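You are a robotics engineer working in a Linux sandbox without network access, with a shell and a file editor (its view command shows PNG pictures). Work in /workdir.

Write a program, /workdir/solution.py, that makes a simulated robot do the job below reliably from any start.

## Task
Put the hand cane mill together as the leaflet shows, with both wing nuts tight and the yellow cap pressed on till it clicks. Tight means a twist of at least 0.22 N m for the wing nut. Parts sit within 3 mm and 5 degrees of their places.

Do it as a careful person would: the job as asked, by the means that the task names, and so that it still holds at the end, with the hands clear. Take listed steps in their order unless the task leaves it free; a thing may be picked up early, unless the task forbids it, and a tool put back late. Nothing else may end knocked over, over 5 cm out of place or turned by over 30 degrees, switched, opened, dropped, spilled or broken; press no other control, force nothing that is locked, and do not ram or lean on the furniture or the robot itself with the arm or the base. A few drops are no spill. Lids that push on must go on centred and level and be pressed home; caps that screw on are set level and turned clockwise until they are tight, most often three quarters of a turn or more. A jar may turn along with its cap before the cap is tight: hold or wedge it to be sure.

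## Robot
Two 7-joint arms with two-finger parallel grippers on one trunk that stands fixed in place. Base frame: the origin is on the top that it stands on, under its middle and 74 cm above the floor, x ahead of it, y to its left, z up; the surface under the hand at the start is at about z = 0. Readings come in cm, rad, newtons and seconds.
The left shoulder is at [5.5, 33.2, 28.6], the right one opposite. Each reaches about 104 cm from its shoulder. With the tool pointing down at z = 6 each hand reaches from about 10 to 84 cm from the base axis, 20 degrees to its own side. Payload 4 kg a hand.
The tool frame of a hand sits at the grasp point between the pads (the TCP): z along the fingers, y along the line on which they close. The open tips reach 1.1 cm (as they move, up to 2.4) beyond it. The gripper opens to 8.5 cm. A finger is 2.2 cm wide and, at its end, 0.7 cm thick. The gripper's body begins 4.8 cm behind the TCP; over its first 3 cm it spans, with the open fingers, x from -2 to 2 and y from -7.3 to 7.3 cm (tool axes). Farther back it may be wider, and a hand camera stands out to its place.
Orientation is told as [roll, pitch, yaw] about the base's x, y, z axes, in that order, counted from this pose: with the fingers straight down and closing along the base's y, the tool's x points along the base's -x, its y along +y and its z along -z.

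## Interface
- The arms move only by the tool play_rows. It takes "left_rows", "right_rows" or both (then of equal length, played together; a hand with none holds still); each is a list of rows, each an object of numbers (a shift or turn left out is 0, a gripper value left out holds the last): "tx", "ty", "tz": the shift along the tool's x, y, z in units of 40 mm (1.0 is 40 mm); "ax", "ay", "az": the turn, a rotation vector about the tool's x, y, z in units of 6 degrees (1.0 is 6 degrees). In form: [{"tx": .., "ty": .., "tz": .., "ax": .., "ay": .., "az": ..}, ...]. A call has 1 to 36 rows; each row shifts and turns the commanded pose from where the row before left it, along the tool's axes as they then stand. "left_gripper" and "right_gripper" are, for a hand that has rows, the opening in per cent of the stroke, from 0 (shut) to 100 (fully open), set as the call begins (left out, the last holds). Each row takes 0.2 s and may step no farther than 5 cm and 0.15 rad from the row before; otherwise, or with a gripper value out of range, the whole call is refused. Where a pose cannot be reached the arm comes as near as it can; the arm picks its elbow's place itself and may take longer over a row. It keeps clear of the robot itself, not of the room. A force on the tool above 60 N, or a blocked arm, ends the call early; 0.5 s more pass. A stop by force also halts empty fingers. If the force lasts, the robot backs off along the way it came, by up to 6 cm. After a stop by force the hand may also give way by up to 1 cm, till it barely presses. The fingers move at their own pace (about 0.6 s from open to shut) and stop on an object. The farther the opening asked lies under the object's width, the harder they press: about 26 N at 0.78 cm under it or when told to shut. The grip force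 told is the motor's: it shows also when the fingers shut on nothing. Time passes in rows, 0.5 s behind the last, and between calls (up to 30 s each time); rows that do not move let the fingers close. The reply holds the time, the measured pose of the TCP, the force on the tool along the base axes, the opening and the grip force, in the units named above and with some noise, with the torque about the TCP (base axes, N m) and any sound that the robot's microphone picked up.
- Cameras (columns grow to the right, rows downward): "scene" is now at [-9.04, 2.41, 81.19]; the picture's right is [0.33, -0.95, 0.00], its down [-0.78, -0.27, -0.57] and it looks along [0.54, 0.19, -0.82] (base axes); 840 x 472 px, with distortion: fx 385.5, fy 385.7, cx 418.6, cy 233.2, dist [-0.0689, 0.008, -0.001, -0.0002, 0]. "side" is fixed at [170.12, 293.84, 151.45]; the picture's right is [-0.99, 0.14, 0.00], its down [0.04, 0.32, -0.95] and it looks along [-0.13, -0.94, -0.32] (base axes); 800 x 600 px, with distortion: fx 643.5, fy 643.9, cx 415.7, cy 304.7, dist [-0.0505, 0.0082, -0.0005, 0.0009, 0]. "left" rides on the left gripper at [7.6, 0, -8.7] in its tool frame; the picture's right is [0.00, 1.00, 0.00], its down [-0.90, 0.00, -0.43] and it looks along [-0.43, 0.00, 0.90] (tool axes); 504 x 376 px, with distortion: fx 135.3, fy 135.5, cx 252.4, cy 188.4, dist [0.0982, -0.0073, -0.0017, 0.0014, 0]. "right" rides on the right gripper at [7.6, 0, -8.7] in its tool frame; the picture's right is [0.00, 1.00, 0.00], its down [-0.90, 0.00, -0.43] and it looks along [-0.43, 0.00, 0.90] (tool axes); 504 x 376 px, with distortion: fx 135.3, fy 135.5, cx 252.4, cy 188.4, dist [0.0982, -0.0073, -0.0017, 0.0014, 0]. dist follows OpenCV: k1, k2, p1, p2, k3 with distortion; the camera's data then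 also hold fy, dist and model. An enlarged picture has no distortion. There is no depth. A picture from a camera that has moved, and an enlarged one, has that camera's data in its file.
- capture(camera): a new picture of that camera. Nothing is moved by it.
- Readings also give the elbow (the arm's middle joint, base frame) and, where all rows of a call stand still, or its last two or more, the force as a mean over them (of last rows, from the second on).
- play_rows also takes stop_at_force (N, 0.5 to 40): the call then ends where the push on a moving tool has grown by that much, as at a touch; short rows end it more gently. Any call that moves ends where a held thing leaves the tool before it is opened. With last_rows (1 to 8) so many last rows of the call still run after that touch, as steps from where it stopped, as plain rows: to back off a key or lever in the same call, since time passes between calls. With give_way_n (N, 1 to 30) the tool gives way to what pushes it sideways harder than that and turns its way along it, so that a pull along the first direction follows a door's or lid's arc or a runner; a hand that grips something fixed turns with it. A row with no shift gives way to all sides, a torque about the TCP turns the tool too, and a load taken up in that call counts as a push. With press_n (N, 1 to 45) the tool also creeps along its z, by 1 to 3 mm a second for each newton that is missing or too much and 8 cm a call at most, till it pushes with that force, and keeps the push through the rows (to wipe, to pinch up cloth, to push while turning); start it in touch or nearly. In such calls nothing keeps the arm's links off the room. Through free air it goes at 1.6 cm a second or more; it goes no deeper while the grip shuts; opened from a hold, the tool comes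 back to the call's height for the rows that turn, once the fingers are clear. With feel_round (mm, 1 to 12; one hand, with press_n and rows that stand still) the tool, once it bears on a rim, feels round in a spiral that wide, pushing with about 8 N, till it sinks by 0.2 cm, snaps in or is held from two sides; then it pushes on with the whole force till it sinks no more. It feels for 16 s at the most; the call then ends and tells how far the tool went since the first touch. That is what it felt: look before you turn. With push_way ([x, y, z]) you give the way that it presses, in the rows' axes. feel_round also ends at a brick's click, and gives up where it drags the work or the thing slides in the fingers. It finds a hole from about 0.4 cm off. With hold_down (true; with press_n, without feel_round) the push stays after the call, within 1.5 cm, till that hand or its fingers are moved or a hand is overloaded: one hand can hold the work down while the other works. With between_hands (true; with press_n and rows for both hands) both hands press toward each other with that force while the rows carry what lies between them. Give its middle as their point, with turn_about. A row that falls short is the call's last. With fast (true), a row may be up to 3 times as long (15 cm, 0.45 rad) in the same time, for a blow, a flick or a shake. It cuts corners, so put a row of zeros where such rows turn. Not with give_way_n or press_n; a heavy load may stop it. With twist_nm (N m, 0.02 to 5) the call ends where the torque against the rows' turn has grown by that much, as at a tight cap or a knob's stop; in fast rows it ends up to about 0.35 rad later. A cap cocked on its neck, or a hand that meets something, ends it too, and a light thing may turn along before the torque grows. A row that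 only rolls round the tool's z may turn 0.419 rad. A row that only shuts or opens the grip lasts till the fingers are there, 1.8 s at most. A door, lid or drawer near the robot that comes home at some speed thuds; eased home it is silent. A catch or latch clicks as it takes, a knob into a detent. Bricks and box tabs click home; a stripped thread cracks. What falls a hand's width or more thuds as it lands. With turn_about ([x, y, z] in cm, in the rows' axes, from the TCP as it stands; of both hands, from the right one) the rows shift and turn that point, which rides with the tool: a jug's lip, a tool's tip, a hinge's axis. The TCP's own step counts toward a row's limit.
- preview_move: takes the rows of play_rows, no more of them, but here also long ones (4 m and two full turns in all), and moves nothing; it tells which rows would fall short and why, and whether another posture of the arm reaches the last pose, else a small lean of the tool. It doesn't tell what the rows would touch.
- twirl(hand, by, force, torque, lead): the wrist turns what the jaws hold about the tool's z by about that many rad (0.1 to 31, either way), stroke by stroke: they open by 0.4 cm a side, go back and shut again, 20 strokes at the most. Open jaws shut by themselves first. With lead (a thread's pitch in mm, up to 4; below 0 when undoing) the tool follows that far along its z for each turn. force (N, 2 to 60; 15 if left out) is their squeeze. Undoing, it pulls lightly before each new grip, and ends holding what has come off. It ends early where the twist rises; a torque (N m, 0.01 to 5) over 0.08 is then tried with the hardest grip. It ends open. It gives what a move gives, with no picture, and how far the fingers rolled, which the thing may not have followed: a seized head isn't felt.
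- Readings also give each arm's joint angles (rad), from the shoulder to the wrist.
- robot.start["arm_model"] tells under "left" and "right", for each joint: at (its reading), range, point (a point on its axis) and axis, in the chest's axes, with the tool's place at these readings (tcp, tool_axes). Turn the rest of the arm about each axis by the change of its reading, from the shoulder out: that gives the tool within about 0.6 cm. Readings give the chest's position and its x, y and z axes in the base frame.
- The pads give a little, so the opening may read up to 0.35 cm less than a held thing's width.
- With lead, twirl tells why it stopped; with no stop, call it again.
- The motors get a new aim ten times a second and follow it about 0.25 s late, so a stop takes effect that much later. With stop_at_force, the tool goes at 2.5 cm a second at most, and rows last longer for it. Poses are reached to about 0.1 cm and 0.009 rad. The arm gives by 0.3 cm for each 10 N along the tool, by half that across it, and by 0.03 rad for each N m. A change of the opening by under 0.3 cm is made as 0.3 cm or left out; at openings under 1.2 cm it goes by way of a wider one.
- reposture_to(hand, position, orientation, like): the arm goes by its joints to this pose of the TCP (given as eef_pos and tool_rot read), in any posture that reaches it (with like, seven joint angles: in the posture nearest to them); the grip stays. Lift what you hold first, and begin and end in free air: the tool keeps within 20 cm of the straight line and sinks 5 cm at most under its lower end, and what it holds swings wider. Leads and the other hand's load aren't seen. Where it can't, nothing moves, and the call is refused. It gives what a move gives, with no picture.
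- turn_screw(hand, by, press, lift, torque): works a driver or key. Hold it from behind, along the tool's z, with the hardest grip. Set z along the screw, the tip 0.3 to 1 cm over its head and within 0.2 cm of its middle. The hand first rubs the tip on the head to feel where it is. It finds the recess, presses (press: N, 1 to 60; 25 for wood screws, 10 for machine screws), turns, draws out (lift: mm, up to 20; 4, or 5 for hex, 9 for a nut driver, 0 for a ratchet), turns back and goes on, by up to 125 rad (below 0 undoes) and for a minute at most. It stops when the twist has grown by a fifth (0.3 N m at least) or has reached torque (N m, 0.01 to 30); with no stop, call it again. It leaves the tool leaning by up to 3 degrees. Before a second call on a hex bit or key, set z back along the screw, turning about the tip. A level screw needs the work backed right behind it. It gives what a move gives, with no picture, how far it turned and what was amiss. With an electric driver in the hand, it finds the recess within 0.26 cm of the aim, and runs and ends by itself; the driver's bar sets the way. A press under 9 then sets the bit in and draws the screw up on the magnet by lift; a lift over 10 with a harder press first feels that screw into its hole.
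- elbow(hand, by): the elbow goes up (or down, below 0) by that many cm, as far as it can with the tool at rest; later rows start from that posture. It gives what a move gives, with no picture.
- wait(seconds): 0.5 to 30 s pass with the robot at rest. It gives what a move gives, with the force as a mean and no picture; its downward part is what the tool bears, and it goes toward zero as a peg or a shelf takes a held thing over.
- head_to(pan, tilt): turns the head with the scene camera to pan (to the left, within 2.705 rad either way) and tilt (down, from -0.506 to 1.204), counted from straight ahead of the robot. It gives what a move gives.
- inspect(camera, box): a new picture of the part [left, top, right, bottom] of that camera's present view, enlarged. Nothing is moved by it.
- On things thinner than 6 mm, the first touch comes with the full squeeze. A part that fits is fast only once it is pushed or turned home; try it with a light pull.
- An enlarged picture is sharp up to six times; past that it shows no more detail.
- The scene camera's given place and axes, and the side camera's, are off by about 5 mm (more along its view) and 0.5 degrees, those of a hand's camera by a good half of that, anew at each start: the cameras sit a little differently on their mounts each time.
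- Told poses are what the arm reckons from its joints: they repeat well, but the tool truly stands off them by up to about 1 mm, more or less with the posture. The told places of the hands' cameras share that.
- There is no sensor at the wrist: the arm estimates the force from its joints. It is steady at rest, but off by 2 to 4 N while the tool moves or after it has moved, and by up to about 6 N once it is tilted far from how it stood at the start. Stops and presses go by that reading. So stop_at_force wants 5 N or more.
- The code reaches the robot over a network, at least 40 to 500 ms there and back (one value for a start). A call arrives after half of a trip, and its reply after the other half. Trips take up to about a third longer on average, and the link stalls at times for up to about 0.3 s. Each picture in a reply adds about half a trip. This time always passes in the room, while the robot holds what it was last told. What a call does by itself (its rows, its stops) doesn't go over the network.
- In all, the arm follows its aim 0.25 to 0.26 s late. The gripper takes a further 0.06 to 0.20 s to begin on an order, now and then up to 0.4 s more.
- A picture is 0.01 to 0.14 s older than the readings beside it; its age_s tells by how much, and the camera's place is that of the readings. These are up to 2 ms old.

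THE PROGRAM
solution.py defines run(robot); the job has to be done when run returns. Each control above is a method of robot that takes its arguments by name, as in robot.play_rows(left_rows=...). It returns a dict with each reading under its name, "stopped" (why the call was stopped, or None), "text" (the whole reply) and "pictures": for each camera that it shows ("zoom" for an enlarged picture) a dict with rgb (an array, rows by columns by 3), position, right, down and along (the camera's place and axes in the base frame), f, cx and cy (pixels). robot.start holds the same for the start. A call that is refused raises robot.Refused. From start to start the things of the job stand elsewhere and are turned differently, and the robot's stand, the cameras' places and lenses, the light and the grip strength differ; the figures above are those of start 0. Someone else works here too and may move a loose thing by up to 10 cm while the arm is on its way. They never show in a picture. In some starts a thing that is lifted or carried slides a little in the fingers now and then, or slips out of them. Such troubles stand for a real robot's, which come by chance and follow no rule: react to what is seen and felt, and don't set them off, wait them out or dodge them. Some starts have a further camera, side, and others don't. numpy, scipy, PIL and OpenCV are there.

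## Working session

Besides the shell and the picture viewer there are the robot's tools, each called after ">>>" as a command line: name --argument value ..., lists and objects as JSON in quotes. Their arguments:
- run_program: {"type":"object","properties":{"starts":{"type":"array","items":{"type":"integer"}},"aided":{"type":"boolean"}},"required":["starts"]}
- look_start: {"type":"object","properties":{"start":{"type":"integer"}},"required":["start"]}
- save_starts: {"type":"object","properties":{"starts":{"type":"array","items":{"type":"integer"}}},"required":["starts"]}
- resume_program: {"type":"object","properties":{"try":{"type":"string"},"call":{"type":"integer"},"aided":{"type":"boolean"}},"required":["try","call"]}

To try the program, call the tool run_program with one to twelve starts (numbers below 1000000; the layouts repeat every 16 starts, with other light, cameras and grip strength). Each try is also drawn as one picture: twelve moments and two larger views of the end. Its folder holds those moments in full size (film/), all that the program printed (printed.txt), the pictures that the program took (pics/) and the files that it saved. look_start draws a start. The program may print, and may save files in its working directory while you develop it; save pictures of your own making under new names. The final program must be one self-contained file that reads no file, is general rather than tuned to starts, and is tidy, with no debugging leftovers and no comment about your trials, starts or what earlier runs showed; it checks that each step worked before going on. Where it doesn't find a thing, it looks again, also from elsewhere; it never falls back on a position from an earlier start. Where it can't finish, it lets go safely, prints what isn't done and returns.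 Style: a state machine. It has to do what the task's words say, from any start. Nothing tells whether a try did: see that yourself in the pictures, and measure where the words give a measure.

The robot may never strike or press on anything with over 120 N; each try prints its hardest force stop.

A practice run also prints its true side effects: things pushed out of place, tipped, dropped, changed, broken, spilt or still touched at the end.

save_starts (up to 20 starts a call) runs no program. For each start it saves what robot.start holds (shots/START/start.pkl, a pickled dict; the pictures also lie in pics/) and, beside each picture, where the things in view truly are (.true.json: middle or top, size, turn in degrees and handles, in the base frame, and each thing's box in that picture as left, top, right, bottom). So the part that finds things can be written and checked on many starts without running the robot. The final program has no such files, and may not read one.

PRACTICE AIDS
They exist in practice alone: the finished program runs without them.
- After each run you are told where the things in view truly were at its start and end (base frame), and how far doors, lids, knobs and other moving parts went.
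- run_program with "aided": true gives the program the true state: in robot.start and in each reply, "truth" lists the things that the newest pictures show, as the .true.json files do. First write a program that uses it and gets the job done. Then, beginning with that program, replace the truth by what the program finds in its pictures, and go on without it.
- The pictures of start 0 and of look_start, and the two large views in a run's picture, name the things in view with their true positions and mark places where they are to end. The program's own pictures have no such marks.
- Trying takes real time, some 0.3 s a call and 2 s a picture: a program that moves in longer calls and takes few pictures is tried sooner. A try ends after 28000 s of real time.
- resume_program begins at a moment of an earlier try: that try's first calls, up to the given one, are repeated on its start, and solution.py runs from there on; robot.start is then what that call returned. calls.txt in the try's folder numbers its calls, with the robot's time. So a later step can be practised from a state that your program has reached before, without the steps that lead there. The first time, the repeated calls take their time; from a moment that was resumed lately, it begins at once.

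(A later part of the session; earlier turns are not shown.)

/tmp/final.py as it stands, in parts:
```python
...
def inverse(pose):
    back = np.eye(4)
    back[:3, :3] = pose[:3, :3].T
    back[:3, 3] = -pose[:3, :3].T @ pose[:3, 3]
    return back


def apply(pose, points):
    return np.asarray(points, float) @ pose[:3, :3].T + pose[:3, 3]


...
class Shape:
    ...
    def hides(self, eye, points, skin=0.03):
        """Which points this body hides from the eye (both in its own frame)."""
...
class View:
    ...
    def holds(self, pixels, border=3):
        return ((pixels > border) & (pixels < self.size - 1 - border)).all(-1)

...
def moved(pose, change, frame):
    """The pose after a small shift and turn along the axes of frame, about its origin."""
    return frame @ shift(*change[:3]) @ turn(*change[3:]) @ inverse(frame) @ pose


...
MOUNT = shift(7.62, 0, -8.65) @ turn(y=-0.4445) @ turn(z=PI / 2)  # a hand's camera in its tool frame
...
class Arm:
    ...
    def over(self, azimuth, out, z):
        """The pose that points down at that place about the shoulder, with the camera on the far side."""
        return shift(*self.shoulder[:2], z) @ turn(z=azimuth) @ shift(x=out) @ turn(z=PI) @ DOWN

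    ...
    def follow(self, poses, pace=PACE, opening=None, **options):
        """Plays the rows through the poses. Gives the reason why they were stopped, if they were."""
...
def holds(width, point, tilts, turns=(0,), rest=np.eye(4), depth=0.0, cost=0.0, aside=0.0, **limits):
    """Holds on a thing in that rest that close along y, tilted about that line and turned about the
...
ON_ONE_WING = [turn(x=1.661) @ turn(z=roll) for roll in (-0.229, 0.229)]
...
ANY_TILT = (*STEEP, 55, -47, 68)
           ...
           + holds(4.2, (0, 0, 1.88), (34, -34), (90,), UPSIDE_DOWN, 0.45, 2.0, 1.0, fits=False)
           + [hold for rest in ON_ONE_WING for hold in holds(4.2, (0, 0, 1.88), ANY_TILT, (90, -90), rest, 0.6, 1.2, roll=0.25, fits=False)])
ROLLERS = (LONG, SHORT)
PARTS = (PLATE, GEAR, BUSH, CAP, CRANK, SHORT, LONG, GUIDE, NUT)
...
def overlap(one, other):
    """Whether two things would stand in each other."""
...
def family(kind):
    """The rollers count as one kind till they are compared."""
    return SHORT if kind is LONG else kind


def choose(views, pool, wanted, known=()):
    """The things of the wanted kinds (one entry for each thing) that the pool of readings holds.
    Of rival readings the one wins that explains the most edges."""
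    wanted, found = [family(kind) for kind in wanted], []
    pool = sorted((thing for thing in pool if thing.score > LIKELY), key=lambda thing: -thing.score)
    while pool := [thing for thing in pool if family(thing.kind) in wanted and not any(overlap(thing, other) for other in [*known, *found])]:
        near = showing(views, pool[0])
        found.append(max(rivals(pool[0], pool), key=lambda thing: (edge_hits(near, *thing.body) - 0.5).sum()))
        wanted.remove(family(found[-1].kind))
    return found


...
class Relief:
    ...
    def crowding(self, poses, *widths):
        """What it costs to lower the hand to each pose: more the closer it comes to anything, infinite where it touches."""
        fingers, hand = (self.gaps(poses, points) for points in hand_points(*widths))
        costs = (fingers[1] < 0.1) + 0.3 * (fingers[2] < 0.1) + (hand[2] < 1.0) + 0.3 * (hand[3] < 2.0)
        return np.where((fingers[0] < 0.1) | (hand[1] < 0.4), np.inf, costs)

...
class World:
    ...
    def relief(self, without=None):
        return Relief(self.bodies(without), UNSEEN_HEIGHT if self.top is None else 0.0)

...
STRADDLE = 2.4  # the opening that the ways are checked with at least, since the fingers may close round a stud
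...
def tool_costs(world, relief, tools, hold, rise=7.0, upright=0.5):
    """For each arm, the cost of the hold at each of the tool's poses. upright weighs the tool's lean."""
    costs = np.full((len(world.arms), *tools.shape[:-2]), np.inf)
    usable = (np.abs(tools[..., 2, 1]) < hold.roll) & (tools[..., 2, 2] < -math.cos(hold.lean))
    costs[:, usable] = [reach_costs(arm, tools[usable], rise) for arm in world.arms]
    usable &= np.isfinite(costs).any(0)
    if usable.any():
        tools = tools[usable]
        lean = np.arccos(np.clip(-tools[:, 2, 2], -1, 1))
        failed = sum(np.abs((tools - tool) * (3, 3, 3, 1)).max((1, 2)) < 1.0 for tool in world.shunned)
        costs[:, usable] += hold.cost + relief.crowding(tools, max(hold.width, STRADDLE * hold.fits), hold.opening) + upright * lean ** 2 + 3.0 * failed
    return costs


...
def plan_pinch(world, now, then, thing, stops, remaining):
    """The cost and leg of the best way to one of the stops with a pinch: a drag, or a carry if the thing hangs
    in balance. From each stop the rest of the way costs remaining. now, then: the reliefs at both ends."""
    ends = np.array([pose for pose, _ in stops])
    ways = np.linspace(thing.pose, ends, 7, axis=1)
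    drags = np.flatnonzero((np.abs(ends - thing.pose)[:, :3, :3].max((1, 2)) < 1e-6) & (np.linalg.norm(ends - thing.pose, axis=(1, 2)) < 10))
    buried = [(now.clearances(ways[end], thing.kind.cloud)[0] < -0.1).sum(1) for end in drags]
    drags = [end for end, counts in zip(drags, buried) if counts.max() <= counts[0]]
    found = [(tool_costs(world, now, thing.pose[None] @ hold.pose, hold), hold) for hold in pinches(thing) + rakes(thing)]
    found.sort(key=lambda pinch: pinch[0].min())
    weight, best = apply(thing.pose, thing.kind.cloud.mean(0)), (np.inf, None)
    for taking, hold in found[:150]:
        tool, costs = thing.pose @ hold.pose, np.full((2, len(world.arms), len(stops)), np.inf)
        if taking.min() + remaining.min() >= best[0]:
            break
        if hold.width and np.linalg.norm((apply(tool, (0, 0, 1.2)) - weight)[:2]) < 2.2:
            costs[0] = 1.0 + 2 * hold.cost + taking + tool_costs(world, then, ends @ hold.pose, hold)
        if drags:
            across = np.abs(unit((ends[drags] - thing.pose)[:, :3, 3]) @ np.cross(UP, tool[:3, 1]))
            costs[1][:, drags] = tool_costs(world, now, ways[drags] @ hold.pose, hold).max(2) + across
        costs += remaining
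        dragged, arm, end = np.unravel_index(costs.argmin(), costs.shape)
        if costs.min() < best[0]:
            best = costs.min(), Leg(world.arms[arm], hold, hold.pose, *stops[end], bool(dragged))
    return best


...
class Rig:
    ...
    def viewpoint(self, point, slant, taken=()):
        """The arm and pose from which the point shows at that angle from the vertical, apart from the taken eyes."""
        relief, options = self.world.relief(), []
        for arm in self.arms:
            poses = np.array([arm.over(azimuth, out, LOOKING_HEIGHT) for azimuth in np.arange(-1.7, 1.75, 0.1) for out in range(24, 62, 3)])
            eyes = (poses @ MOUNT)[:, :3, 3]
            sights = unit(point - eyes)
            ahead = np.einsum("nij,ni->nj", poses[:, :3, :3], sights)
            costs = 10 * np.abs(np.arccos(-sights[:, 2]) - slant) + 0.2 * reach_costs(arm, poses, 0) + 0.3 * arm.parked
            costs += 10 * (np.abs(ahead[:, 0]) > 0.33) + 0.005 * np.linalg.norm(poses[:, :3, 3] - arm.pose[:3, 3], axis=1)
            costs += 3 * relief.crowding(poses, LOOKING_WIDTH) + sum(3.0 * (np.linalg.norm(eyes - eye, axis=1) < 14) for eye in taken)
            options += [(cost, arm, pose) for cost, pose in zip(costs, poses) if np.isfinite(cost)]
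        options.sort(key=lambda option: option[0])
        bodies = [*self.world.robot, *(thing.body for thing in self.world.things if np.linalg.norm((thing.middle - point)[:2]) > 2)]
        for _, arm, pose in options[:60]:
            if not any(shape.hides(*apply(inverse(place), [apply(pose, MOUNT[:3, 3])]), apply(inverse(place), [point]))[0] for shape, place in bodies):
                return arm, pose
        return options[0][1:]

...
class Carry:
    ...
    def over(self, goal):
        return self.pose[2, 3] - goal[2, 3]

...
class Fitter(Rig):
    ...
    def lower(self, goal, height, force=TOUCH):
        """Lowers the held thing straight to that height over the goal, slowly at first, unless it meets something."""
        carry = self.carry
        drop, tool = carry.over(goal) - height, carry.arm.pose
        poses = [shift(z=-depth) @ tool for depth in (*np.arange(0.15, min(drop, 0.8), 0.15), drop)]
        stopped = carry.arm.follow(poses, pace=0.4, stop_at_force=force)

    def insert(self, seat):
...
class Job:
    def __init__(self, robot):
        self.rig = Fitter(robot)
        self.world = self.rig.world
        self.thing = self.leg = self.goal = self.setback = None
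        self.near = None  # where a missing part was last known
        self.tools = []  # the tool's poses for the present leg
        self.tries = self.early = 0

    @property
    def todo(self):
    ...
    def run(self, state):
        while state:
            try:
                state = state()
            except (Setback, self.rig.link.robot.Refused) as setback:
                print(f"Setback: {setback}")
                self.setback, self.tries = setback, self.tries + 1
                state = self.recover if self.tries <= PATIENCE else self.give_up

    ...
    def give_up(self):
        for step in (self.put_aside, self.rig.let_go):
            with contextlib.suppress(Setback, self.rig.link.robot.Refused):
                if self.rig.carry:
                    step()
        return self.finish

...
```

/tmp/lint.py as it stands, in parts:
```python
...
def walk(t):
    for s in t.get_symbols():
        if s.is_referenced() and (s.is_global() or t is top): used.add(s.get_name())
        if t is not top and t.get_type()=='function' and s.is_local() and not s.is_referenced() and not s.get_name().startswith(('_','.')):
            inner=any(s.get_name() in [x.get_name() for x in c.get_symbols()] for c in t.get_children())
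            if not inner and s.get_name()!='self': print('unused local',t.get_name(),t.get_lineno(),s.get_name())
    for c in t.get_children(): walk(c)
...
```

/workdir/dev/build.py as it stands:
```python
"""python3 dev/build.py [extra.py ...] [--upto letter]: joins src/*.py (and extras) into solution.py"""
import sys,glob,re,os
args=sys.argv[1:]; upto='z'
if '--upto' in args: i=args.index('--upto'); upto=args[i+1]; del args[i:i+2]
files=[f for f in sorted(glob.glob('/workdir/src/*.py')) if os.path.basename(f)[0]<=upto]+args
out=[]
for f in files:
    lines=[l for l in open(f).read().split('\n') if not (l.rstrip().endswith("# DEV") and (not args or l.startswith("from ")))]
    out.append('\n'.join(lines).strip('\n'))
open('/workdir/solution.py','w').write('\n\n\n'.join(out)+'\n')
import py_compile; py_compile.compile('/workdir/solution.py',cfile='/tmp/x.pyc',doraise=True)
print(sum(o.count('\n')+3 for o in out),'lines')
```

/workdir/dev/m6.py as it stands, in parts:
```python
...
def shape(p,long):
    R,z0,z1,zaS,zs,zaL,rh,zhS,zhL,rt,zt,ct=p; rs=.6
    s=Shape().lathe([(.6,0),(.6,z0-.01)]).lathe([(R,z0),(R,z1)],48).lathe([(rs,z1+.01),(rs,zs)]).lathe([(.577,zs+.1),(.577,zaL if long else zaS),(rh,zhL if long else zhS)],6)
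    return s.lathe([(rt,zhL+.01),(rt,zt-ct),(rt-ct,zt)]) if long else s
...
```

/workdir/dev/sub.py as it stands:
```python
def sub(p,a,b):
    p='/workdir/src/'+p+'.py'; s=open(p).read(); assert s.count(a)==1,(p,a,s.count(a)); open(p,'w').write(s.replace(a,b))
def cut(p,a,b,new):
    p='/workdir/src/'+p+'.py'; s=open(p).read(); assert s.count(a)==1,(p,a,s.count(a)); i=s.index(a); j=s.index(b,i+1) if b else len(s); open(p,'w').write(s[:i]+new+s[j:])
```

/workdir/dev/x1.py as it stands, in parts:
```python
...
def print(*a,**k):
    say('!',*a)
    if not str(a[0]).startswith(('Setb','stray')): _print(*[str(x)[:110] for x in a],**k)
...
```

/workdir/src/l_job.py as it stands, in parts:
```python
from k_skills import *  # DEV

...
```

```bash
cd /workdir && cat > /tmp/e.py <<'E'
exec(open('/workdir/dev/sub.py').read())
p='/workdir/src/a_geom.py'; s=open(p).read()
if not s.startswith('"""'):
    open(p,'w').write('''"""Puts the hand cane mill together.

Things are found by fitting the edges of their shapes to the cameras' pictures. A state machine (Job, at the end)
fits the parts seat by seat in the leaflet's order, checks each of them, and finds anew what has slipped or been moved.
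"""
'''+s)
sub('k_skills',"""        stopped = carry.arm.follow(poses, pace=0.4, stop_at_force=force)
        log(self, "lower", None, None, bool(stopped), carry.over(goal))  # DEV""","""        carry.arm.follow(poses, pace=0.4, stop_at_force=force)
        log(self, "lower", None, None, carry.over(goal))  # DEV""")
sub('e_kinds',"""           + [hold for rest in ON_ONE_WING for hold in holds(4.2, (0, 0, 1.88), ANY_TILT, (90, -90), rest, 0.6, 1.2, roll=0.25, fits=False)])""",
"""           + [hold for rest in ON_ONE_WING
              for hold in holds(4.2, (0, 0, 1.88), ANY_TILT, (90, -90), rest, 0.6, 1.2, roll=0.25, fits=False)])""")
sub('f_find',"""    while pool := [thing for thing in pool if family(thing.kind) in wanted and not any(overlap(thing, other) for other in [*known, *found])]:""",
"""    while pool := [thing for thing in pool
                   if family(thing.kind) in wanted and not any(overlap(thing, other) for other in [*known, *found])]:""")
sub('h_plan',"""        costs[:, usable] += hold.cost + relief.crowding(tools, max(hold.width, STRADDLE * hold.fits), hold.opening) + upright * lean ** 2 + 3.0 * failed""",
"""        crowding = relief.crowding(tools, max(hold.width, STRADDLE * hold.fits), hold.opening)
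        costs[:, usable] += hold.cost + crowding + upright * lean ** 2 + 3.0 * failed""")
sub('h_plan',"""    drags = np.flatnonzero((np.abs(ends - thing.pose)[:, :3, :3].max((1, 2)) < 1e-6) & (np.linalg.norm(ends - thing.pose, axis=(1, 2)) < 10))""",
"""    unturned = np.abs(ends - thing.pose)[:, :3, :3].max((1, 2)) < 1e-6
    drags = np.flatnonzero(unturned & (np.linalg.norm(ends - thing.pose, axis=(1, 2)) < 10))""")
sub('i_rig',"""            if not any(shape.hides(*apply(inverse(place), [apply(pose, MOUNT[:3, 3])]), apply(inverse(place), [point]))[0] for shape, place in bodies):""",
"""            eye = apply(pose, MOUNT[:3, 3])
            if not any(shape.hides(apply(inverse(place), eye), apply(inverse(place), [point]))[0] for shape, place in bodies):""")
sub('l_job',"""        self.tries = self.early = 0
""","""        self.tries = self.early = 0
        self.faults = Setback, robot.Refused, ValueError  # the last is raised where a picture holds nothing to fit
""")
sub('l_job',"except (Setback, self.rig.link.robot.Refused) as setback:","except self.faults as setback:")
p='/workdir/src/l_job.py'; s=open(p).read()
s=s.replace("contextlib.suppress(Setback, self.rig.link.robot.Refused)","contextlib.suppress(*self.faults)"); open(p,'w').write(s)
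E
python3 /tmp/e.py && python3 dev/build.py && cp solution.py /tmp/final.py && cat > /tmp/lint2.py <<'E'
import ast
tree=ast.parse(open('/tmp/final.py').read())
for f in ast.walk(tree):
    if isinstance(f,ast.FunctionDef):
        loads={n.id for n in ast.walk(f) if isinstance(n,ast.Name) and isinstance(n.ctx,ast.Load)}
        stores={n.id for n in ast.walk(f) if isinstance(n,ast.Name) and isinstance(n.ctx,ast.Store)}|{a.arg for a in f.args.args}
        u={x for x in stores-loads if x not in('_','self')}
        if u: print(f.name,f.lineno,u)
E
python3 /tmp/lint2.py; python3 /tmp/lint.py | grep -v "unused local"; grep -n "#" solution.py | grep -v "# ---" | sed -E 's/^([0-9]+):[^#]*#/\1 #/' | cut -c1-130 | head -70; grep -n "def hides" -A6 src/a_geom.py
```

```text
2100 lines
undefined set()
unused globals {'run'}
unread attrs set()
triple blanks []
17 # Geometry. Lengths are in cm, angles in rad, poses are 4 x 4 matrices.
75 # two ends, the normals of both faces, sharp or not
166 # Pictures, and fitting shapes to their edges
377 # The shapes of the mill's parts and of the hand. A part's origin is under its middle or its bore.
379 # from one roller to the next
380 # from the middle roller to a post
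384 # the heights of a bush's two steps
385 # where a roller's body begins and its hexagon ends
400 # lugs and spout
521 # The arms
523 # the tool's pose when its angles read zero
527 # how far the links keep from the axis of the mast that bears the head
528 # how far the hand's bulges keep from the axis of the other arm's shoulder
529 # the upper arm's girth, and how far the arm may put its elbow aside
530 # in the tool frame
531 # the longest row
532 # a hand's camera in its tool frame
533 # Postures are (azimuth, shoulder, elbow, forearm roll, wrist, hand roll), with the elbow up.
584 # the ends of a high edge that the upper arm has to keep off
748 # The kinds of things: how they look, how they can lie and how they can be held
839 # how far off a thing may be that lies on the table
840 # and one that leans
842 # how a bush and a wing nut lie
887 # Finding things in pictures
889 # scores of agreement
890 # how far a camera may err about the height of a thing at rest
1063 # What stands on the table, and the ways over it
1065 # the foot and upper link of an arm
1068 # how far someone else may have moved a loose thing
1069 # what is kept clear while the table isn't known
1128 # the seated parts by their seats
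1129 # the outline of what is known to be table, once it has been looked over
1130 # poses of the tool at which something went wrong
1204 # Choosing the arm and the hold, and where a part has to be set down to be taken anew
1206 # the cost of setting a part down on the way, and of dragging it by its top
1207 # rests in which nothing is set down on the table
1208 # the opening that the ways are checked with at least, since the fingers may close round a stud
1371 # Moving about, and looking over the table
1374 # N, at which the hand stops on its way down
1375 # the share of a thing's edges that must show for it to be there, and to leave no doubt
1376 # about the base
1377 # in the base's frame
1565 # The parts' places on the mill, in the leaflet's order
1590 # the turns at which a tooth meets a gap of the middle gear
1604 # where a roller that lay is stood up
1608 # Taking, setting down and fitting parts
1610 # N
1611 # how far off a held thing may be, in the tool's axes
1612 # how it may turn when it is knocked
1617 # N m, with room for the arm's error of reckoning
1618 # N
1739 # it fits closely, and the crank's hub shows how the shaft leans in its bushes
1912 # The job as a state machine. Each state does one step and gives the state that follows.
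1914 # steps that may go wrong or be added for one seat
1915 # how often parts may be taken before their turn
1923 # where a missing part was last known
1924 # the tool's poses for the present leg
1926 # the last is raised where a picture holds nothing to fit
131:    def hides(self, eye, points, skin=0.03):
132-        """Which points this body hides from the eye (both in its own frame)."""
133-        hidden = np.zeros(len(points), bool)
134-        for planes in self.solids:
135-            start = planes[:, :3] @ eye + planes[:, 3] + skin
136-            rate = (points - eye) @ planes[:, :3].T
137-            rate[np.abs(rate) < 1e-9] = 1e-9
```

>>> run_program --starts '[70,71,72,73,74,75,76,77,78,79,80,81]'

```text
start 70: the program ran to its end; ended at 1370 s after 576 calls; force stops 0; side effects: none; picture: runs/055_start70/film.png
truly, at the start (base frame, cm): flanged bush middle [26.7, 2.0, 1.3], turned -22.0 degrees; flanged bush middle [10.1, 14.0, 1.3], turned -170.0 degrees; flanged bush middle [31.7, -7.2, 1.3], turned -145.0 degrees; flanged bush middle [31.5, -15.6, 1.3], turned 44.0 degrees; flanged bush middle [40.1, -4.6, 1.3], turned -161.0 degrees; flanged bush middle [25.2, -11.1, 1.3], turned -140.0 degrees; short-shaft roller middle [5.9, -19.9, 7.7], turned -90.0 degrees; gear middle [27.6, 44.9, 1.2], turned -73.0 degrees; long-shaft roller middle [34.4, 3.3, 9.4], turned -119.0 degrees; gear middle [41.1, 52.2, 1.2], turned -157.0 degrees; short-shaft roller middle [22.1, -26.2, 7.7], turned -106.0 degrees; gear middle [16.0, 48.9, 1.2], turned -100.0 degrees; bearing plate middle [33.8, 23.0, 0.7], turned 91.0 degrees; crank middle [9.7, 57.2, 3.9], turned 180.0 degrees; cane guide middle [17.1, 75.9, 4.5], turned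 58.0 degrees; wing nut middle [30.6, 79.4, 0.7], turned 5.0 degrees
truly, at the end (base frame, cm): flanged bush middle [20.0, 30.6, 15.6], turned 67.0 degrees; flanged bush middle [20.1, 24.9, 15.6], turned 68.0 degrees; flanged bush middle [20.0, 19.5, 4.6], turned 1.0 degrees; flanged bush middle [20.0, 30.6, 4.6], turned -157.0 degrees; flanged bush middle [20.0, 19.5, 15.6], turned 100.0 degrees; short-shaft roller middle [20.0, 30.6, 11.5], turned -94.0 degrees; gear middle [20.0, 19.5, 18.0], turned -162.0 degrees; long-shaft roller middle [20.1, 24.8, 13.2], turned -146.0 degrees; gear middle [20.1, 24.8, 18.0], turned 163.0 degrees; short-shaft roller middle [20.0, 19.5, 11.5], turned 146.0 degrees; gear middle [20.0, 30.6, 18.0], turned -162.0 degrees; bearing plate middle [20.0, 25.0, 14.9], turned 90.0 degrees; crank middle [19.8, 30.5, 22.9], turned 94.0 degrees; cane guide middle [24.5, 22.3, 7.7], turned -90.0 degrees; wing nut middle [20.0, 12.5, 16.9], turned 68.0 degrees; wing nut middle [20.0, 37.5, 16.9], turned 97.0 degrees
The mill is put together.

start 71: the program ran to its end; ended at 1649 s after 702 calls; force stops 0; side effects: none; picture: runs/055_start71/film.png
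truly, at the start (base frame, cm): flanged bush middle [39.8, 5.1, 1.3], turned 81.0 degrees; flanged bush middle [39.1, -2.1, 1.3], turned -174.0 degrees; flanged bush middle [50.9, -10.4, 1.3], turned -167.0 degrees; flanged bush middle [18.2, 11.8, 1.3], turned -176.0 degrees; flanged bush middle [45.4, 14.0, 1.3], turned -89.0 degrees; flanged bush middle [8.2, 8.7, 1.3], turned -26.0 degrees; short-shaft roller middle [47.9, 5.2, 7.7], turned -144.0 degrees; gear middle [20.6, 26.4, 1.2], turned -95.0 degrees; long-shaft roller middle [41.1, -8.8, 9.4], turned 83.0 degrees; gear middle [40.2, 55.9, 1.2], turned 179.0 degrees; short-shaft roller middle [35.4, -20.3, 7.7], turned -88.0 degrees; gear middle [26.9, 43.9, 1.2], turned -58.0 degrees; bearing plate middle [45.8, 34.8, 0.7], turned 68.0 degrees; crank middle [44.8, 72.9, 3.9], turned 72.0 degrees; cane guide middle [29.3, 69.1, 4.5], turned -78.0 degrees; wing nut middle [33.5, 79.3, 0.7], turned 24.0 degrees
truly, at the end (base frame, cm): flanged bush middle [30.1, 25.1, 15.5], turned -22.0 degrees; flanged bush middle [30.0, 30.5, 4.6], turned -21.0 degrees; flanged bush middle [30.0, 25.1, 4.6], turned -165.0 degrees; flanged bush middle [30.0, 19.5, 15.6], turned -177.0 degrees; flanged bush middle [30.0, 19.5, 4.6], turned 158.0 degrees; short-shaft roller middle [30.0, 19.5, 11.5], turned -47.0 degrees; gear middle [30.2, 25.1, 18.0], turned -22.0 degrees; long-shaft roller middle [30.1, 25.1, 13.2], turned -142.0 degrees; gear middle [30.0, 19.4, 18.0], turned 6.0 degrees; short-shaft roller middle [30.0, 30.5, 11.5], turned -22.0 degrees; gear middle [30.0, 30.5, 18.0], turned -91.0 degrees; bearing plate middle [30.0, 24.9, 14.9], turned -90.0 degrees; crank middle [29.4, 30.7, 22.9], turned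 98.0 degrees; cane guide middle [34.5, 22.2, 7.7], turned 90.0 degrees; wing nut middle [30.0, 37.5, 16.8], turned -62.0 degrees; wing nut middle [30.0, 12.5, 16.8], turned 64.0 degrees
Setback: the right arm was stopped in row 5 (right hand): the held thing left the tool; the commanded pose is now the measured one
Setback: the left arm was stopped in row 12 (left hand): the held thing left the tool; the commanded pose is now the measured one
Setback: the bush is not where it was
The mill is put together.

start 72: the program ran to its end; ended at 1574 s after 673 calls; force stops 0; side effects: none; picture: runs/055_start72/film.png
truly, at the start (base frame, cm): flanged bush middle [44.2, 8.4, 1.3], turned 131.0 degrees; flanged bush middle [57.0, 6.7, 1.3], turned -16.0 degrees; flanged bush middle [44.0, -18.4, 1.3], turned -79.0 degrees; flanged bush middle [19.7, 21.2, 1.3], turned -118.0 degrees; flanged bush middle [57.4, -26.0, 1.3], turned -153.0 degrees; flanged bush middle [34.1, -30.0, 1.3], turned 95.0 degrees; short-shaft roller middle [30.5, 13.1, 2.6], turned 6.0 degrees; gear middle [45.9, 59.8, 1.2], turned 82.0 degrees; long-shaft roller middle [28.1, 26.0, 9.4], turned -109.0 degrees; gear middle [15.6, 34.4, 1.2], turned -93.0 degrees; short-shaft roller middle [50.7, -7.9, 7.7], turned 138.0 degrees; gear middle [37.0, 62.0, 1.2], turned 42.0 degrees; bearing plate middle [54.4, 25.0, 0.7], turned 92.0 degrees; crank middle [60.7, 70.3, 3.9], turned -104.0 degrees; cane guide middle [34.9, 53.9, 4.5], turned 98.0 degrees; wing nut middle [57.1, 43.3, 0.7], turned -28.0 degrees
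truly, at the end (base frame, cm): flanged bush middle [40.0, 24.9, 4.6], turned 155.0 degrees; flanged bush middle [40.0, 25.0, 15.6], turned -14.0 degrees; flanged bush middle [40.0, 19.5, 4.6], turned 161.0 degrees; flanged bush middle [40.0, 30.5, 4.6], turned 146.0 degrees; flanged bush middle [40.0, 19.4, 15.6], turned -81.0 degrees; short-shaft roller middle [40.0, 30.5, 11.5], turned -60.0 degrees; gear middle [40.0, 25.1, 18.0], turned 143.0 degrees; long-shaft roller middle [40.0, 25.0, 13.2], turned 146.0 degrees; gear middle [39.9, 30.5, 18.0], turned -6.0 degrees; short-shaft roller middle [40.0, 19.4, 11.5], turned -120.0 degrees; gear middle [40.0, 19.5, 18.0], turned 114.0 degrees; bearing plate middle [40.0, 25.0, 14.9], turned 90.0 degrees; crank middle [40.4, 30.8, 22.8], turned 86.0 degrees; cane guide middle [44.5, 22.3, 7.7], turned 90.0 degrees; wing nut middle [40.0, 37.5, 16.8], turned -87.0 degrees; wing nut middle [40.0, 12.5, 16.8], turned 59.0 degrees
Setback: the left arm was stopped in row 16 (left hand): the held thing left the tool; the commanded pose is now the measured one
The mill is put together.

start 73: the program ran to its end; ended at 1429 s after 602 calls; force stops 0; side effects: none; picture: runs/055_start73/film.png
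truly, at the start (base frame, cm): flanged bush middle [62.5, 34.2, 1.3], turned -30.0 degrees; flanged bush middle [49.8, -14.3, 1.3], turned 102.0 degrees; flanged bush middle [21.2, 20.1, 1.3], turned -139.0 degrees; flanged bush middle [61.6, 17.8, 1.3], turned 126.0 degrees; flanged bush middle [54.0, -8.5, 1.3], turned -154.0 degrees; flanged bush middle [18.4, -21.6, 1.3], turned -158.0 degrees; short-shaft roller middle [50.1, 3.8, 2.6], turned 93.0 degrees; gear middle [29.1, 24.9, 1.2], turned 165.0 degrees; long-shaft roller middle [24.3, 8.6, 9.4], turned 34.0 degrees; gear middle [59.2, 44.2, 1.2], turned -12.0 degrees; short-shaft roller middle [42.6, -3.7, 7.7], turned -89.0 degrees; gear middle [29.8, 74.6, 1.2], turned -78.0 degrees; bearing plate middle [53.3, 21.5, 0.7], turned -84.0 degrees; crank middle [28.6, 47.6, 3.9], turned -71.0 degrees; cane guide middle [41.6, 56.3, 4.5], turned 60.0 degrees; wing nut middle [43.4, 75.9, 0.7], turned 99.0 degrees
truly, at the end (base frame, cm): flanged bush middle [39.9, 24.9, 15.6], turned -179.0 degrees; flanged bush middle [39.9, 30.5, 4.6], turned 8.0 degrees; flanged bush middle [40.0, 19.5, 4.6], turned 142.0 degrees; flanged bush middle [40.0, 24.9, 4.6], turned -107.0 degrees; flanged bush middle [40.0, 30.6, 15.6], turned -158.0 degrees; short-shaft roller middle [40.0, 30.6, 11.5], turned 180.0 degrees; gear middle [40.0, 30.6, 18.0], turned -6.0 degrees; long-shaft roller middle [39.9, 24.9, 13.2], turned 157.0 degrees; gear middle [39.9, 24.9, 18.0], turned -83.0 degrees; short-shaft roller middle [40.0, 19.5, 11.5], turned 0.0 degrees; gear middle [40.0, 19.5, 18.0], turned -174.0 degrees; bearing plate middle [40.0, 25.0, 14.9], turned -90.0 degrees; crank middle [39.1, 30.6, 22.9], turned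 97.0 degrees; cane guide middle [44.5, 22.3, 7.7], turned 90.0 degrees; wing nut middle [40.0, 37.5, 16.8], turned -57.0 degrees; wing nut middle [40.0, 12.5, 16.8], turned -113.0 degrees
Setback: the bush is not where it was
The mill is put together.

start 74: the program ran to its end; ended at 1481 s after 601 calls; force stops 0; side effects: none; picture: runs/055_start74/film.png
truly, at the start (base frame, cm): flanged bush middle [53.6, -13.0, 1.3], turned 103.0 degrees; flanged bush middle [54.2, 23.8, 1.3], turned 172.0 degrees; flanged bush middle [47.5, -23.7, 1.3], turned 90.0 degrees; flanged bush middle [33.9, -26.7, 1.3], turned 131.0 degrees; flanged bush middle [58.5, -3.9, 1.3], turned -67.0 degrees; flanged bush middle [60.9, -16.2, 1.3], turned 54.0 degrees; short-shaft roller middle [46.1, -8.9, 7.7], turned -5.0 degrees; gear middle [48.3, 62.6, 1.2], turned -24.0 degrees; long-shaft roller middle [51.0, 1.8, 9.4], turned -8.0 degrees; gear middle [47.8, 44.2, 1.2], turned 76.0 degrees; short-shaft roller middle [50.7, 11.5, 7.7], turned 47.0 degrees; gear middle [57.9, 40.8, 1.2], turned 49.0 degrees; bearing plate middle [22.1, 23.7, 0.7], turned -119.0 degrees; crank middle [31.6, 47.2, 3.9], turned -177.0 degrees; cane guide middle [61.1, 66.7, 4.5], turned -104.0 degrees; wing nut middle [43.3, 51.3, 0.7], turned 9.0 degrees
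truly, at the end (base frame, cm): flanged bush middle [40.0, 19.5, 15.6], turned -156.0 degrees; flanged bush middle [40.0, 25.0, 15.5], turned 26.0 degrees; flanged bush middle [40.0, 19.4, 4.6], turned -23.0 degrees; flanged bush middle [40.0, 30.6, 15.6], turned -143.0 degrees; flanged bush middle [40.0, 25.0, 4.6], turned -46.0 degrees; flanged bush middle [40.0, 30.6, 4.6], turned 41.0 degrees; short-shaft roller middle [40.0, 30.6, 11.5], turned 122.0 degrees; gear middle [40.0, 19.5, 18.0], turned 126.0 degrees; long-shaft roller middle [40.0, 24.9, 13.2], turned 98.0 degrees; gear middle [40.0, 30.6, 18.0], turned 113.0 degrees; short-shaft roller middle [40.0, 19.5, 11.5], turned 121.0 degrees; gear middle [40.0, 24.9, 18.0], turned -73.0 degrees; bearing plate middle [40.0, 25.1, 14.9], turned 90.0 degrees; crank middle [39.2, 30.5, 22.9], turned 98.0 degrees; cane guide middle [44.5, 22.3, 7.7], turned 90.0 degrees; wing nut middle [40.0, 12.5, 16.8], turned -115.0 degrees
The mill is put together.

start 75: the program ran to its end; ended at 1567 s after 639 calls; force stops 0; side effects: none; picture: runs/055_start75/film.png
truly, at the start (base frame, cm): flanged bush middle [40.8, -15.5, 1.3], turned -111.0 degrees; flanged bush middle [30.8, 32.7, 1.3], turned -104.0 degrees; flanged bush middle [36.4, -7.6, 1.3], turned 23.0 degrees; flanged bush middle [37.3, -21.1, 1.3], turned 5.0 degrees; flanged bush middle [40.1, 7.6, 1.3], turned -146.0 degrees; flanged bush middle [26.7, 7.7, 1.3], turned -75.0 degrees; short-shaft roller middle [25.2, -18.5, 2.6], turned 75.0 degrees; gear middle [37.0, 49.1, 1.2], turned 165.0 degrees; long-shaft roller middle [31.7, -7.9, 2.6], turned -126.0 degrees; gear middle [20.0, 63.7, 1.2], turned 154.0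 degrees; short-shaft roller middle [6.7, 18.5, 7.7], turned -147.0 degrees; gear middle [24.5, 79.5, 1.2], turned 175.0 degrees; bearing plate middle [36.5, 25.0, 0.7], turned 90.0 degrees; crank middle [20.6, 46.6, 3.9], turned -68.0 degrees; cane guide middle [9.8, 65.7, 4.5], turned 159.0 degrees; wing nut middle [28.4, 45.9, 0.7], turned -78.0 degrees
truly, at the end (base frame, cm): flanged bush middle [20.0, 19.5, 4.6], turned -23.0 degrees; flanged bush middle [20.0, 30.5, 4.6], turned -113.0 degrees; flanged bush middle [20.0, 24.9, 15.6], turned -110.0 degrees; flanged bush middle [20.0, 30.5, 15.6], turned 128.0 degrees; flanged bush middle [20.0, 19.5, 15.6], turned -44.0 degrees; short-shaft roller middle [20.0, 30.5, 11.5], turned -45.0 degrees; gear middle [20.0, 30.5, 18.0], turned 126.0 degrees; long-shaft roller middle [20.0, 24.9, 13.2], turned 152.0 degrees; gear middle [20.0, 19.5, 18.0], turned -30.0 degrees; short-shaft roller middle [20.0, 19.5, 11.5], turned -150.0 degrees; gear middle [20.0, 24.9, 18.0], turned 40.0 degrees; bearing plate middle [20.0, 25.0, 14.9], turned 90.0 degrees; crank middle [19.9, 30.5, 22.9], turned 91.0 degrees; cane guide middle [24.5, 22.2, 7.7], turned 90.0 degrees; wing nut middle [20.0, 37.5, 16.8], turned 96.0 degrees; wing nut middle [20.0, 12.5, 16.9], turned 69.0 degrees
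The mill is put together.

start 76: the program ran to its end; ended at 1804 s after 666 calls; force stops 0; side effects: none; picture: runs/055_start76/film.png
truly, at the start (base frame, cm): flanged bush middle [29.4, 20.6, 1.3], turned -41.0 degrees; flanged bush middle [20.0, 11.6, 1.3], turned -86.0 degrees; flanged bush middle [54.7, -13.3, 1.3], turned -122.0 degrees; flanged bush middle [59.0, 7.0, 1.3], turned -105.0 degrees; flanged bush middle [49.2, -4.0, 1.3], turned 31.0 degrees; flanged bush middle [33.4, -27.9, 1.3], turned 58.0 degrees; short-shaft roller middle [26.7, 12.9, 2.6], turned 176.0 degrees; gear middle [29.8, 31.2, 1.2], turned -32.0 degrees; long-shaft roller middle [47.5, 4.2, 9.4], turned 77.0 degrees; gear middle [33.3, 47.8, 1.2], turned 96.0 degrees; short-shaft roller middle [41.5, -9.2, 7.7], turned 120.0 degrees; gear middle [26.7, 67.0, 1.2], turned -91.0 degrees; bearing plate middle [57.2, 27.5, 0.7], turned 85.0 degrees; crank middle [55.5, 68.4, 3.9], turned -68.0 degrees; cane guide middle [41.5, 47.8, 4.5], turned -69.0 degrees; wing nut middle [41.9, 79.2, 0.7], turned 179.0 degrees
truly, at the end (base frame, cm): flanged bush middle [40.0, 30.5, 15.6], turned 12.0 degrees; flanged bush middle [40.0, 19.5, 15.6], turned -147.0 degrees; flanged bush middle [40.0, 19.5, 4.6], turned -167.0 degrees; flanged bush middle [40.1, 25.0, 4.6], turned -112.0 degrees; flanged bush middle [40.0, 25.1, 15.6], turned 73.0 degrees; flanged bush middle [40.0, 30.5, 4.6], turned -20.0 degrees; short-shaft roller middle [40.0, 30.5, 11.5], turned -117.0 degrees; gear middle [40.0, 30.5, 18.0], turned -6.0 degrees; long-shaft roller middle [40.0, 25.1, 13.2], turned -143.0 degrees; gear middle [40.1, 19.5, 18.0], turned -54.0 degrees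; short-shaft roller middle [40.1, 19.5, 11.5], turned -106.0 degrees; gear middle [40.0, 25.2, 18.0], turned -137.0 degrees; bearing plate middle [40.0, 25.1, 14.9], turned 90.0 degrees; crank middle [39.2, 30.9, 22.8], turned 97.0 degrees; cane guide middle [44.5, 22.2, 7.7], turned -90.0 degrees; wing nut middle [40.0, 37.5, 16.8], turned -88.0 degrees
The mill is put together.

start 77: the program ran to its end; ended at 1470 s after 637 calls; force stops 0; side effects: none; picture: runs/055_start77/film.png
truly, at the start (base frame, cm): flanged bush middle [54.8, 11.6, 1.3], turned 86.0 degrees; flanged bush middle [16.4, 5.5, 1.3], turned -89.0 degrees; flanged bush middle [27.1, 13.8, 1.3], turned 49.0 degrees; flanged bush middle [46.3, -13.3, 1.3], turned -74.0 degrees; flanged bush middle [54.6, -1.9, 1.3], turned -173.0 degrees; flanged bush middle [55.2, -16.4, 1.3], turned 154.0 degrees; short-shaft roller middle [23.5, -33.1, 7.7], turned -30.0 degrees; gear middle [46.8, 66.5, 1.2], turned -164.0 degrees; long-shaft roller middle [51.3, -30.3, 9.4], turned 179.0 degrees; gear middle [18.6, 16.6, 1.2], turned -31.0 degrees; short-shaft roller middle [38.9, -5.4, 2.6], turned -86.0 degrees; gear middle [54.3, 53.7, 1.2], turned 139.0 degrees; bearing plate middle [46.9, 15.0, 0.7], turned 89.0 degrees; crank middle [34.4, 46.4, 3.9], turned -174.0 degrees; cane guide middle [34.8, 61.2, 4.5], turned -53.0 degrees; wing nut middle [34.6, 54.1, 0.7], turned -132.0 degrees
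truly, at the end (base frame, cm): flanged bush middle [35.0, 14.4, 4.6], turned -155.0 degrees; flanged bush middle [35.0, 14.4, 15.6], turned -90.0 degrees; flanged bush middle [35.0, 25.4, 15.6], turned -117.0 degrees; flanged bush middle [35.0, 25.4, 4.6], turned 1.0 degrees; flanged bush middle [35.0, 19.9, 4.6], turned -126.0 degrees; flanged bush middle [35.0, 19.9, 15.6], turned -126.0 degrees; short-shaft roller middle [35.0, 14.4, 11.5], turned -106.0 degrees; gear middle [35.0, 19.9, 18.0], turned -19.0 degrees; long-shaft roller middle [35.0, 19.9, 13.2], turned -88.0 degrees; gear middle [35.0, 14.4, 18.0], turned -114.0 degrees; short-shaft roller middle [35.0, 25.4, 11.5], turned 0.0 degrees; gear middle [35.0, 25.4, 18.0], turned 126.0 degrees; bearing plate middle [35.0, 19.9, 14.9], turned 90.0 degrees; crank middle [34.8, 25.6, 22.9], turned 92.0 degrees; cane guide middle [39.5, 17.2, 7.7], turned 90.0 degrees; wing nut middle [35.0, 7.5, 16.8], turned 69.0 degrees
Setback: the gear is not where it was
The mill is put together.

start 78: the program ran to its end; ended at 1627 s after 702 calls; force stops 0; side effects: none; picture: runs/055_start78/film.png
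truly, at the start (base frame, cm): flanged bush middle [44.1, -10.8, 1.3], turned -37.0 degrees; flanged bush middle [20.7, -23.4, 1.3], turned 9.0 degrees; flanged bush middle [8.4, 17.5, 1.3], turned 164.0 degrees; flanged bush middle [41.4, 31.6, 1.3], turned -88.0 degrees; flanged bush middle [34.5, -2.7, 1.3], turned 61.0 degrees; flanged bush middle [18.8, 16.3, 1.3], turned -159.0 degrees; short-shaft roller middle [48.1, -2.7, 7.7], turned 19.0 degrees; gear middle [18.9, 26.9, 1.2], turned -131.0 degrees; long-shaft roller middle [36.4, -11.2, 9.4], turned 49.0 degrees; gear middle [39.3, 53.0, 1.2], turned 178.0 degrees; short-shaft roller middle [36.3, -25.3, 7.7], turned -43.0 degrees; gear middle [25.7, 58.9, 1.2], turned 77.0 degrees; bearing plate middle [50.3, 21.2, 0.7], turned 87.0 degrees; crank middle [42.6, 72.0, 3.9], turned -165.0 degrees; cane guide middle [41.5, 40.2, 4.5], turned -7.0 degrees; wing nut middle [44.9, 53.9, 0.7], turned -79.0 degrees
truly, at the end (base frame, cm): flanged bush middle [30.0, 25.1, 15.6], turned -158.0 degrees; flanged bush middle [30.1, 25.0, 4.6], turned -26.0 degrees; flanged bush middle [30.0, 19.5, 15.6], turned -125.0 degrees; flanged bush middle [30.0, 19.5, 4.6], turned -44.0 degrees; flanged bush middle [30.0, 30.6, 4.6], turned 143.0 degrees; short-shaft roller middle [30.0, 19.5, 11.5], turned 14.0 degrees; gear middle [30.1, 30.6, 18.0], turned -54.0 degrees; long-shaft roller middle [30.0, 25.1, 13.2], turned 94.0 degrees; gear middle [30.0, 19.5, 18.0], turned 6.0 degrees; short-shaft roller middle [30.1, 30.6, 11.5], turned -45.0 degrees; gear middle [30.0, 25.1, 18.0], turned -22.0 degrees; bearing plate middle [30.0, 25.0, 14.9], turned 90.0 degrees; crank middle [29.5, 30.8, 22.9], turned 94.0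 degrees; cane guide middle [34.6, 22.3, 7.7], turned -90.0 degrees; wing nut middle [30.0, 37.5, 16.8], turned 95.0 degrees; wing nut middle [30.0, 12.5, 16.8], turned -120.0 degrees
Setback: the bush is not where it was
Setback: the bush is not in the fingers
Setback: the wing nut is not in the fingers
Setback: the wing nut has turned in the fingers
Setback: the wing nut lies another way
Setback: the wing nut is not in the fingers
Setback: the right arm was stopped in row 18 (right hand): the held thing left the tool; the commanded pose is now the measured one
Setback: the wing nut is not where it was
The mill is put together.

start 79: the program ran to its end; ended at 1413 s after 637 calls; force stops 0; side effects: none; picture: runs/055_start79/film.png
truly, at the start (base frame, cm): flanged bush middle [48.2, -14.5, 1.3], turned 11.0 degrees; flanged bush middle [21.1, 18.5, 1.3], turned -120.0 degrees; flanged bush middle [51.7, -2.4, 1.3], turned -50.0 degrees; flanged bush middle [39.7, -23.3, 1.3], turned 46.0 degrees; flanged bush middle [37.1, 6.6, 1.3], turned -61.0 degrees; flanged bush middle [41.8, 15.0, 1.3], turned -85.0 degrees; short-shaft roller middle [40.3, -10.8, 7.7], turned 62.0 degrees; gear middle [43.5, 55.7, 1.2], turned -152.0 degrees; long-shaft roller middle [12.0, -23.4, 9.4], turned 66.0 degrees; gear middle [18.0, 35.2, 1.2], turned -135.0 degrees; short-shaft roller middle [12.2, 23.8, 7.7], turned -105.0 degrees; gear middle [17.7, 52.6, 1.2], turned 129.0 degrees; bearing plate middle [48.8, 26.7, 0.7], turned 91.0 degrees; crank middle [22.3, 68.1, 3.9], turned 105.0 degrees; cane guide middle [43.1, 72.2, 4.5], turned -156.0 degrees; wing nut middle [33.8, 66.8, 0.7], turned 43.0 degrees
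truly, at the end (base frame, cm): flanged bush middle [30.0, 30.5, 4.6], turned -52.0 degrees; flanged bush middle [30.0, 30.5, 15.6], turned 40.0 degrees; flanged bush middle [30.1, 19.5, 4.6], turned 8.0 degrees; flanged bush middle [30.1, 19.5, 15.6], turned -9.0 degrees; flanged bush middle [30.0, 25.0, 4.6], turned -136.0 degrees; short-shaft roller middle [30.1, 19.5, 11.5], turned 74.0 degrees; gear middle [30.0, 24.9, 18.0], turned -79.0 degrees; long-shaft roller middle [30.0, 24.9, 13.2], turned 93.0 degrees; gear middle [30.1, 30.5, 18.0], turned -162.0 degrees; short-shaft roller middle [30.1, 30.5, 11.5], turned 26.0 degrees; gear middle [30.1, 19.5, 18.0], turned -54.0 degrees; bearing plate middle [30.0, 25.1, 14.9], turned 90.0 degrees; crank middle [29.8, 30.6, 22.9], turned 93.0 degrees; cane guide middle [34.5, 22.3, 7.7], turned 90.0 degrees; wing nut middle [30.0, 12.5, 16.8], turned 62.0 degrees; wing nut middle [30.0, 37.5, 16.8], turned 95.0 degrees
The mill is put together.

start 80: the program ran to its end; ended at 1550 s after 665 calls; force stops 0; side effects: none; picture: runs/055_start80/film.png
truly, at the start (base frame, cm): flanged bush middle [50.0, 9.6, 1.3], turned 90.0 degrees; flanged bush middle [52.0, 2.1, 1.3], turned -7.0 degrees; flanged bush middle [61.3, -17.1, 1.3], turned 77.0 degrees; flanged bush middle [59.4, 11.9, 1.3], turned 27.0 degrees; flanged bush middle [56.0, -8.6, 1.3], turned 155.0 degrees; flanged bush middle [54.8, -12.9, 1.3], turned -75.0 degrees; short-shaft roller middle [28.8, 17.4, 7.7], turned -63.0 degrees; gear middle [59.6, 39.8, 1.2], turned 71.0 degrees; long-shaft roller middle [20.5, 19.5, 9.4], turned 99.0 degrees; gear middle [29.5, 37.2, 1.2], turned 6.0 degrees; short-shaft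 roller middle [43.8, -14.6, 2.6], turned -98.0 degrees; gear middle [35.5, 59.5, 1.2], turned 158.0 degrees; bearing plate middle [51.4, 31.7, 0.7], turned 94.0 degrees; crank middle [53.2, 69.4, 3.9], turned 132.0 degrees; cane guide middle [50.1, 60.0, 4.5], turned 171.0 degrees; wing nut middle [41.2, 44.0, 0.7], turned -136.0 degrees
truly, at the end (base frame, cm): flanged bush middle [40.1, 30.5, 4.6], turned 22.0 degrees; flanged bush middle [40.0, 24.9, 4.6], turned 22.0 degrees; flanged bush middle [40.0, 30.5, 15.6], turned 74.0 degrees; flanged bush middle [40.0, 19.5, 4.6], turned 147.0 degrees; flanged bush middle [40.0, 24.9, 15.6], turned -156.0 degrees; flanged bush middle [40.0, 19.5, 15.6], turned 22.0 degrees; short-shaft roller middle [40.0, 19.5, 11.5], turned 63.0 degrees; gear middle [40.0, 24.9, 18.0], turned -77.0 degrees; long-shaft roller middle [40.0, 24.9, 13.2], turned 34.0 degrees; gear middle [40.0, 30.5, 18.0], turned 54.0 degrees; short-shaft roller middle [40.0, 30.5, 11.5], turned 1.0 degrees; gear middle [40.0, 19.5, 18.0], turned -66.0 degrees; bearing plate middle [39.9, 25.0, 14.9], turned 90.0 degrees; crank middle [39.6, 30.5, 22.9], turned 94.0 degrees; cane guide middle [44.5, 22.2, 7.7], turned 90.0 degrees; wing nut middle [40.0, 37.5, 16.9], turned -82.0 degrees
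Setback: the wing nut lies another way
Setback: the bush is not in the fingers
Setback: the wing nut is not in the fingers
The mill is put together.

start 81: the program ran to its end; ended at 1775 s after 654 calls; force stops 0; side effects: none; picture: runs/055_start81/film.png
truly, at the start (base frame, cm): flanged bush middle [23.2, -32.0, 1.3], turned -171.0 degrees; flanged bush middle [33.4, -20.5, 1.3], turned 101.0 degrees; flanged bush middle [29.2, -5.2, 1.3], turned -36.0 degrees; flanged bush middle [13.3, -23.3, 1.3], turned 6.0 degrees; flanged bush middle [15.9, 5.4, 1.3], turned 118.0 degrees; flanged bush middle [23.4, -27.9, 1.3], turned -86.0 degrees; short-shaft roller middle [17.0, 18.7, 7.7], turned 111.0 degrees; gear middle [54.7, 4.4, 1.2], turned -128.0 degrees; long-shaft roller middle [44.9, -6.2, 9.4], turned -173.0 degrees; gear middle [70.0, 17.2, 1.2], turned 131.0 degrees; short-shaft roller middle [25.9, -18.1, 2.6], turned -126.0 degrees; gear middle [57.2, 49.9, 1.2], turned 84.0 degrees; bearing plate middle [40.1, 24.7, 0.7], turned -139.0 degrees; crank middle [64.1, 43.6, 3.9], turned -112.0 degrees; cane guide middle [54.9, 37.6, 4.5], turned 140.0 degrees; wing nut middle [87.6, 33.4, 0.7], turned 39.0 degrees
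truly, at the end (base frame, cm): flanged bush middle [35.0, 6.7, 4.6], turned 129.0 degrees; flanged bush middle [38.9, 10.6, 15.6], turned -23.0 degrees; flanged bush middle [42.8, 14.5, 4.6], turned -21.0 degrees; flanged bush middle [35.0, 6.7, 15.6], turned -144.0 degrees; flanged bush middle [38.9, 10.6, 4.6], turned 50.0 degrees; flanged bush middle [30.6, -16.3, 1.3], turned -76.0 degrees; short-shaft roller middle [35.0, 6.6, 11.5], turned 61.0 degrees; gear middle [54.7, 4.4, 1.2], turned -128.0 degrees; long-shaft roller middle [38.9, 10.6, 13.2], turned -127.0 degrees; gear middle [70.0, 17.2, 1.2], turned 131.0 degrees; short-shaft roller middle [42.8, 14.5, 11.5], turned 5.0 degrees; gear middle [57.2, 49.9, 1.2], turned 84.0 degrees; bearing plate middle [38.8, 10.6, 14.9], turned -135.0 degrees; crank middle [64.1, 43.6, 3.9], turned -112.0 degrees; cane guide middle [40.1, 5.5, 7.7], turned -135.0 degrees; wing nut middle [87.6, 33.4, 0.7], turned 39.0 degrees
Setback: the bush is not where it was
Setback: the bush lies another way
Setback: the bush lies another way
Setback: the bush lies another way
Setback: the bush lies another way
Setback: the bush lies another way
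Setback: the bush lies another way
Setback: the bush lies another way
Setback: the bush lies another way
Setback: the bush lies another way
Setback: the bush lies another way
Setback: the bush lies another way
Setback: the bush lies another way
Setback: the bush lies another way
Setback: the bush lies another way
Setback: the bush lies another way
Setback: the bush lies another way
Not fitted: bush, wing nut, wing nut, gear, gear, gear, crank, cap
```

```bash
cd /workdir && cp solution.py dev/final_055.py && ls runs/055_start81/pics | grep png | tail -60 | tr '\n' ' '; echo; awk '{print $1,$4}' runs/055_start81/calls.txt | sed -n 300,400p | grep -v play_rows | tr '\n' ' '; head -c 600 runs/055_start81/printed.txt
```

```text
432_zoom.png 438_zoom.png 442_zoom.png 445_zoom.png 451_zoom.png 456_zoom.png 462_zoom.png 466_zoom.png 469_zoom.png 474_zoom.png 479_zoom.png 485_zoom.png 489_zoom.png 492_zoom.png 500_zoom.png 505_zoom.png 511_zoom.png 515_zoom.png 518_zoom.png 523_zoom.png 528_zoom.png 534_zoom.png 538_zoom.png 541_zoom.png 546_zoom.png 551_zoom.png 556_zoom.png 561_zoom.png 564_zoom.png 572_zoom.png 577_zoom.png 582_zoom.png 586_zoom.png 590_zoom.png 595_zoom.png 600_zoom.png 605_zoom.png 609_zoom.png 612_zoom.png 619_zoom.png 625_zoom.png 630_zoom.png 634_zoom.png 637_zoom.png 642_zoom.png 647_zoom.png 653_zoom.png 657_zoom.png 660_zoom.png 666_zoom.png 671_zoom.png 676_zoom.png 680_zoom.png 684_zoom.png 692_zoom.png 697_zoom.png 702_zoom.png 706_zoom.png 709_zoom.png 714_zoom.png 
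304 inspect 309 inspect 314 inspect 318 inspect 321 inspect 326 inspect 331 inspect 336 inspect 340 inspect 343 inspect 351 inspect 356 inspect 361 inspect 365 inspect 368 inspect 375 inspect 380 inspect 385 inspect 389 inspect 392 inspect 398 inspect Setback: the bush is not where it was
Setback: the bush lies another way
Setback: the bush lies another way
Setback: the bush lies another way
Setback: the bush lies another way
Setback: the bush lies another way
Setback: the bush lies another way
Setback: the bush lies another way
Setback: the bush lies another way
Setback: the bush lies another way
Setback: the bush lies another way
Setback: the bush lies another way
Setback: the bush lies another way
Setback: the bush lies another way
Setback: the bush lies another way
Setback: the bush lies another way
Setback: the bush lies another way
No
```

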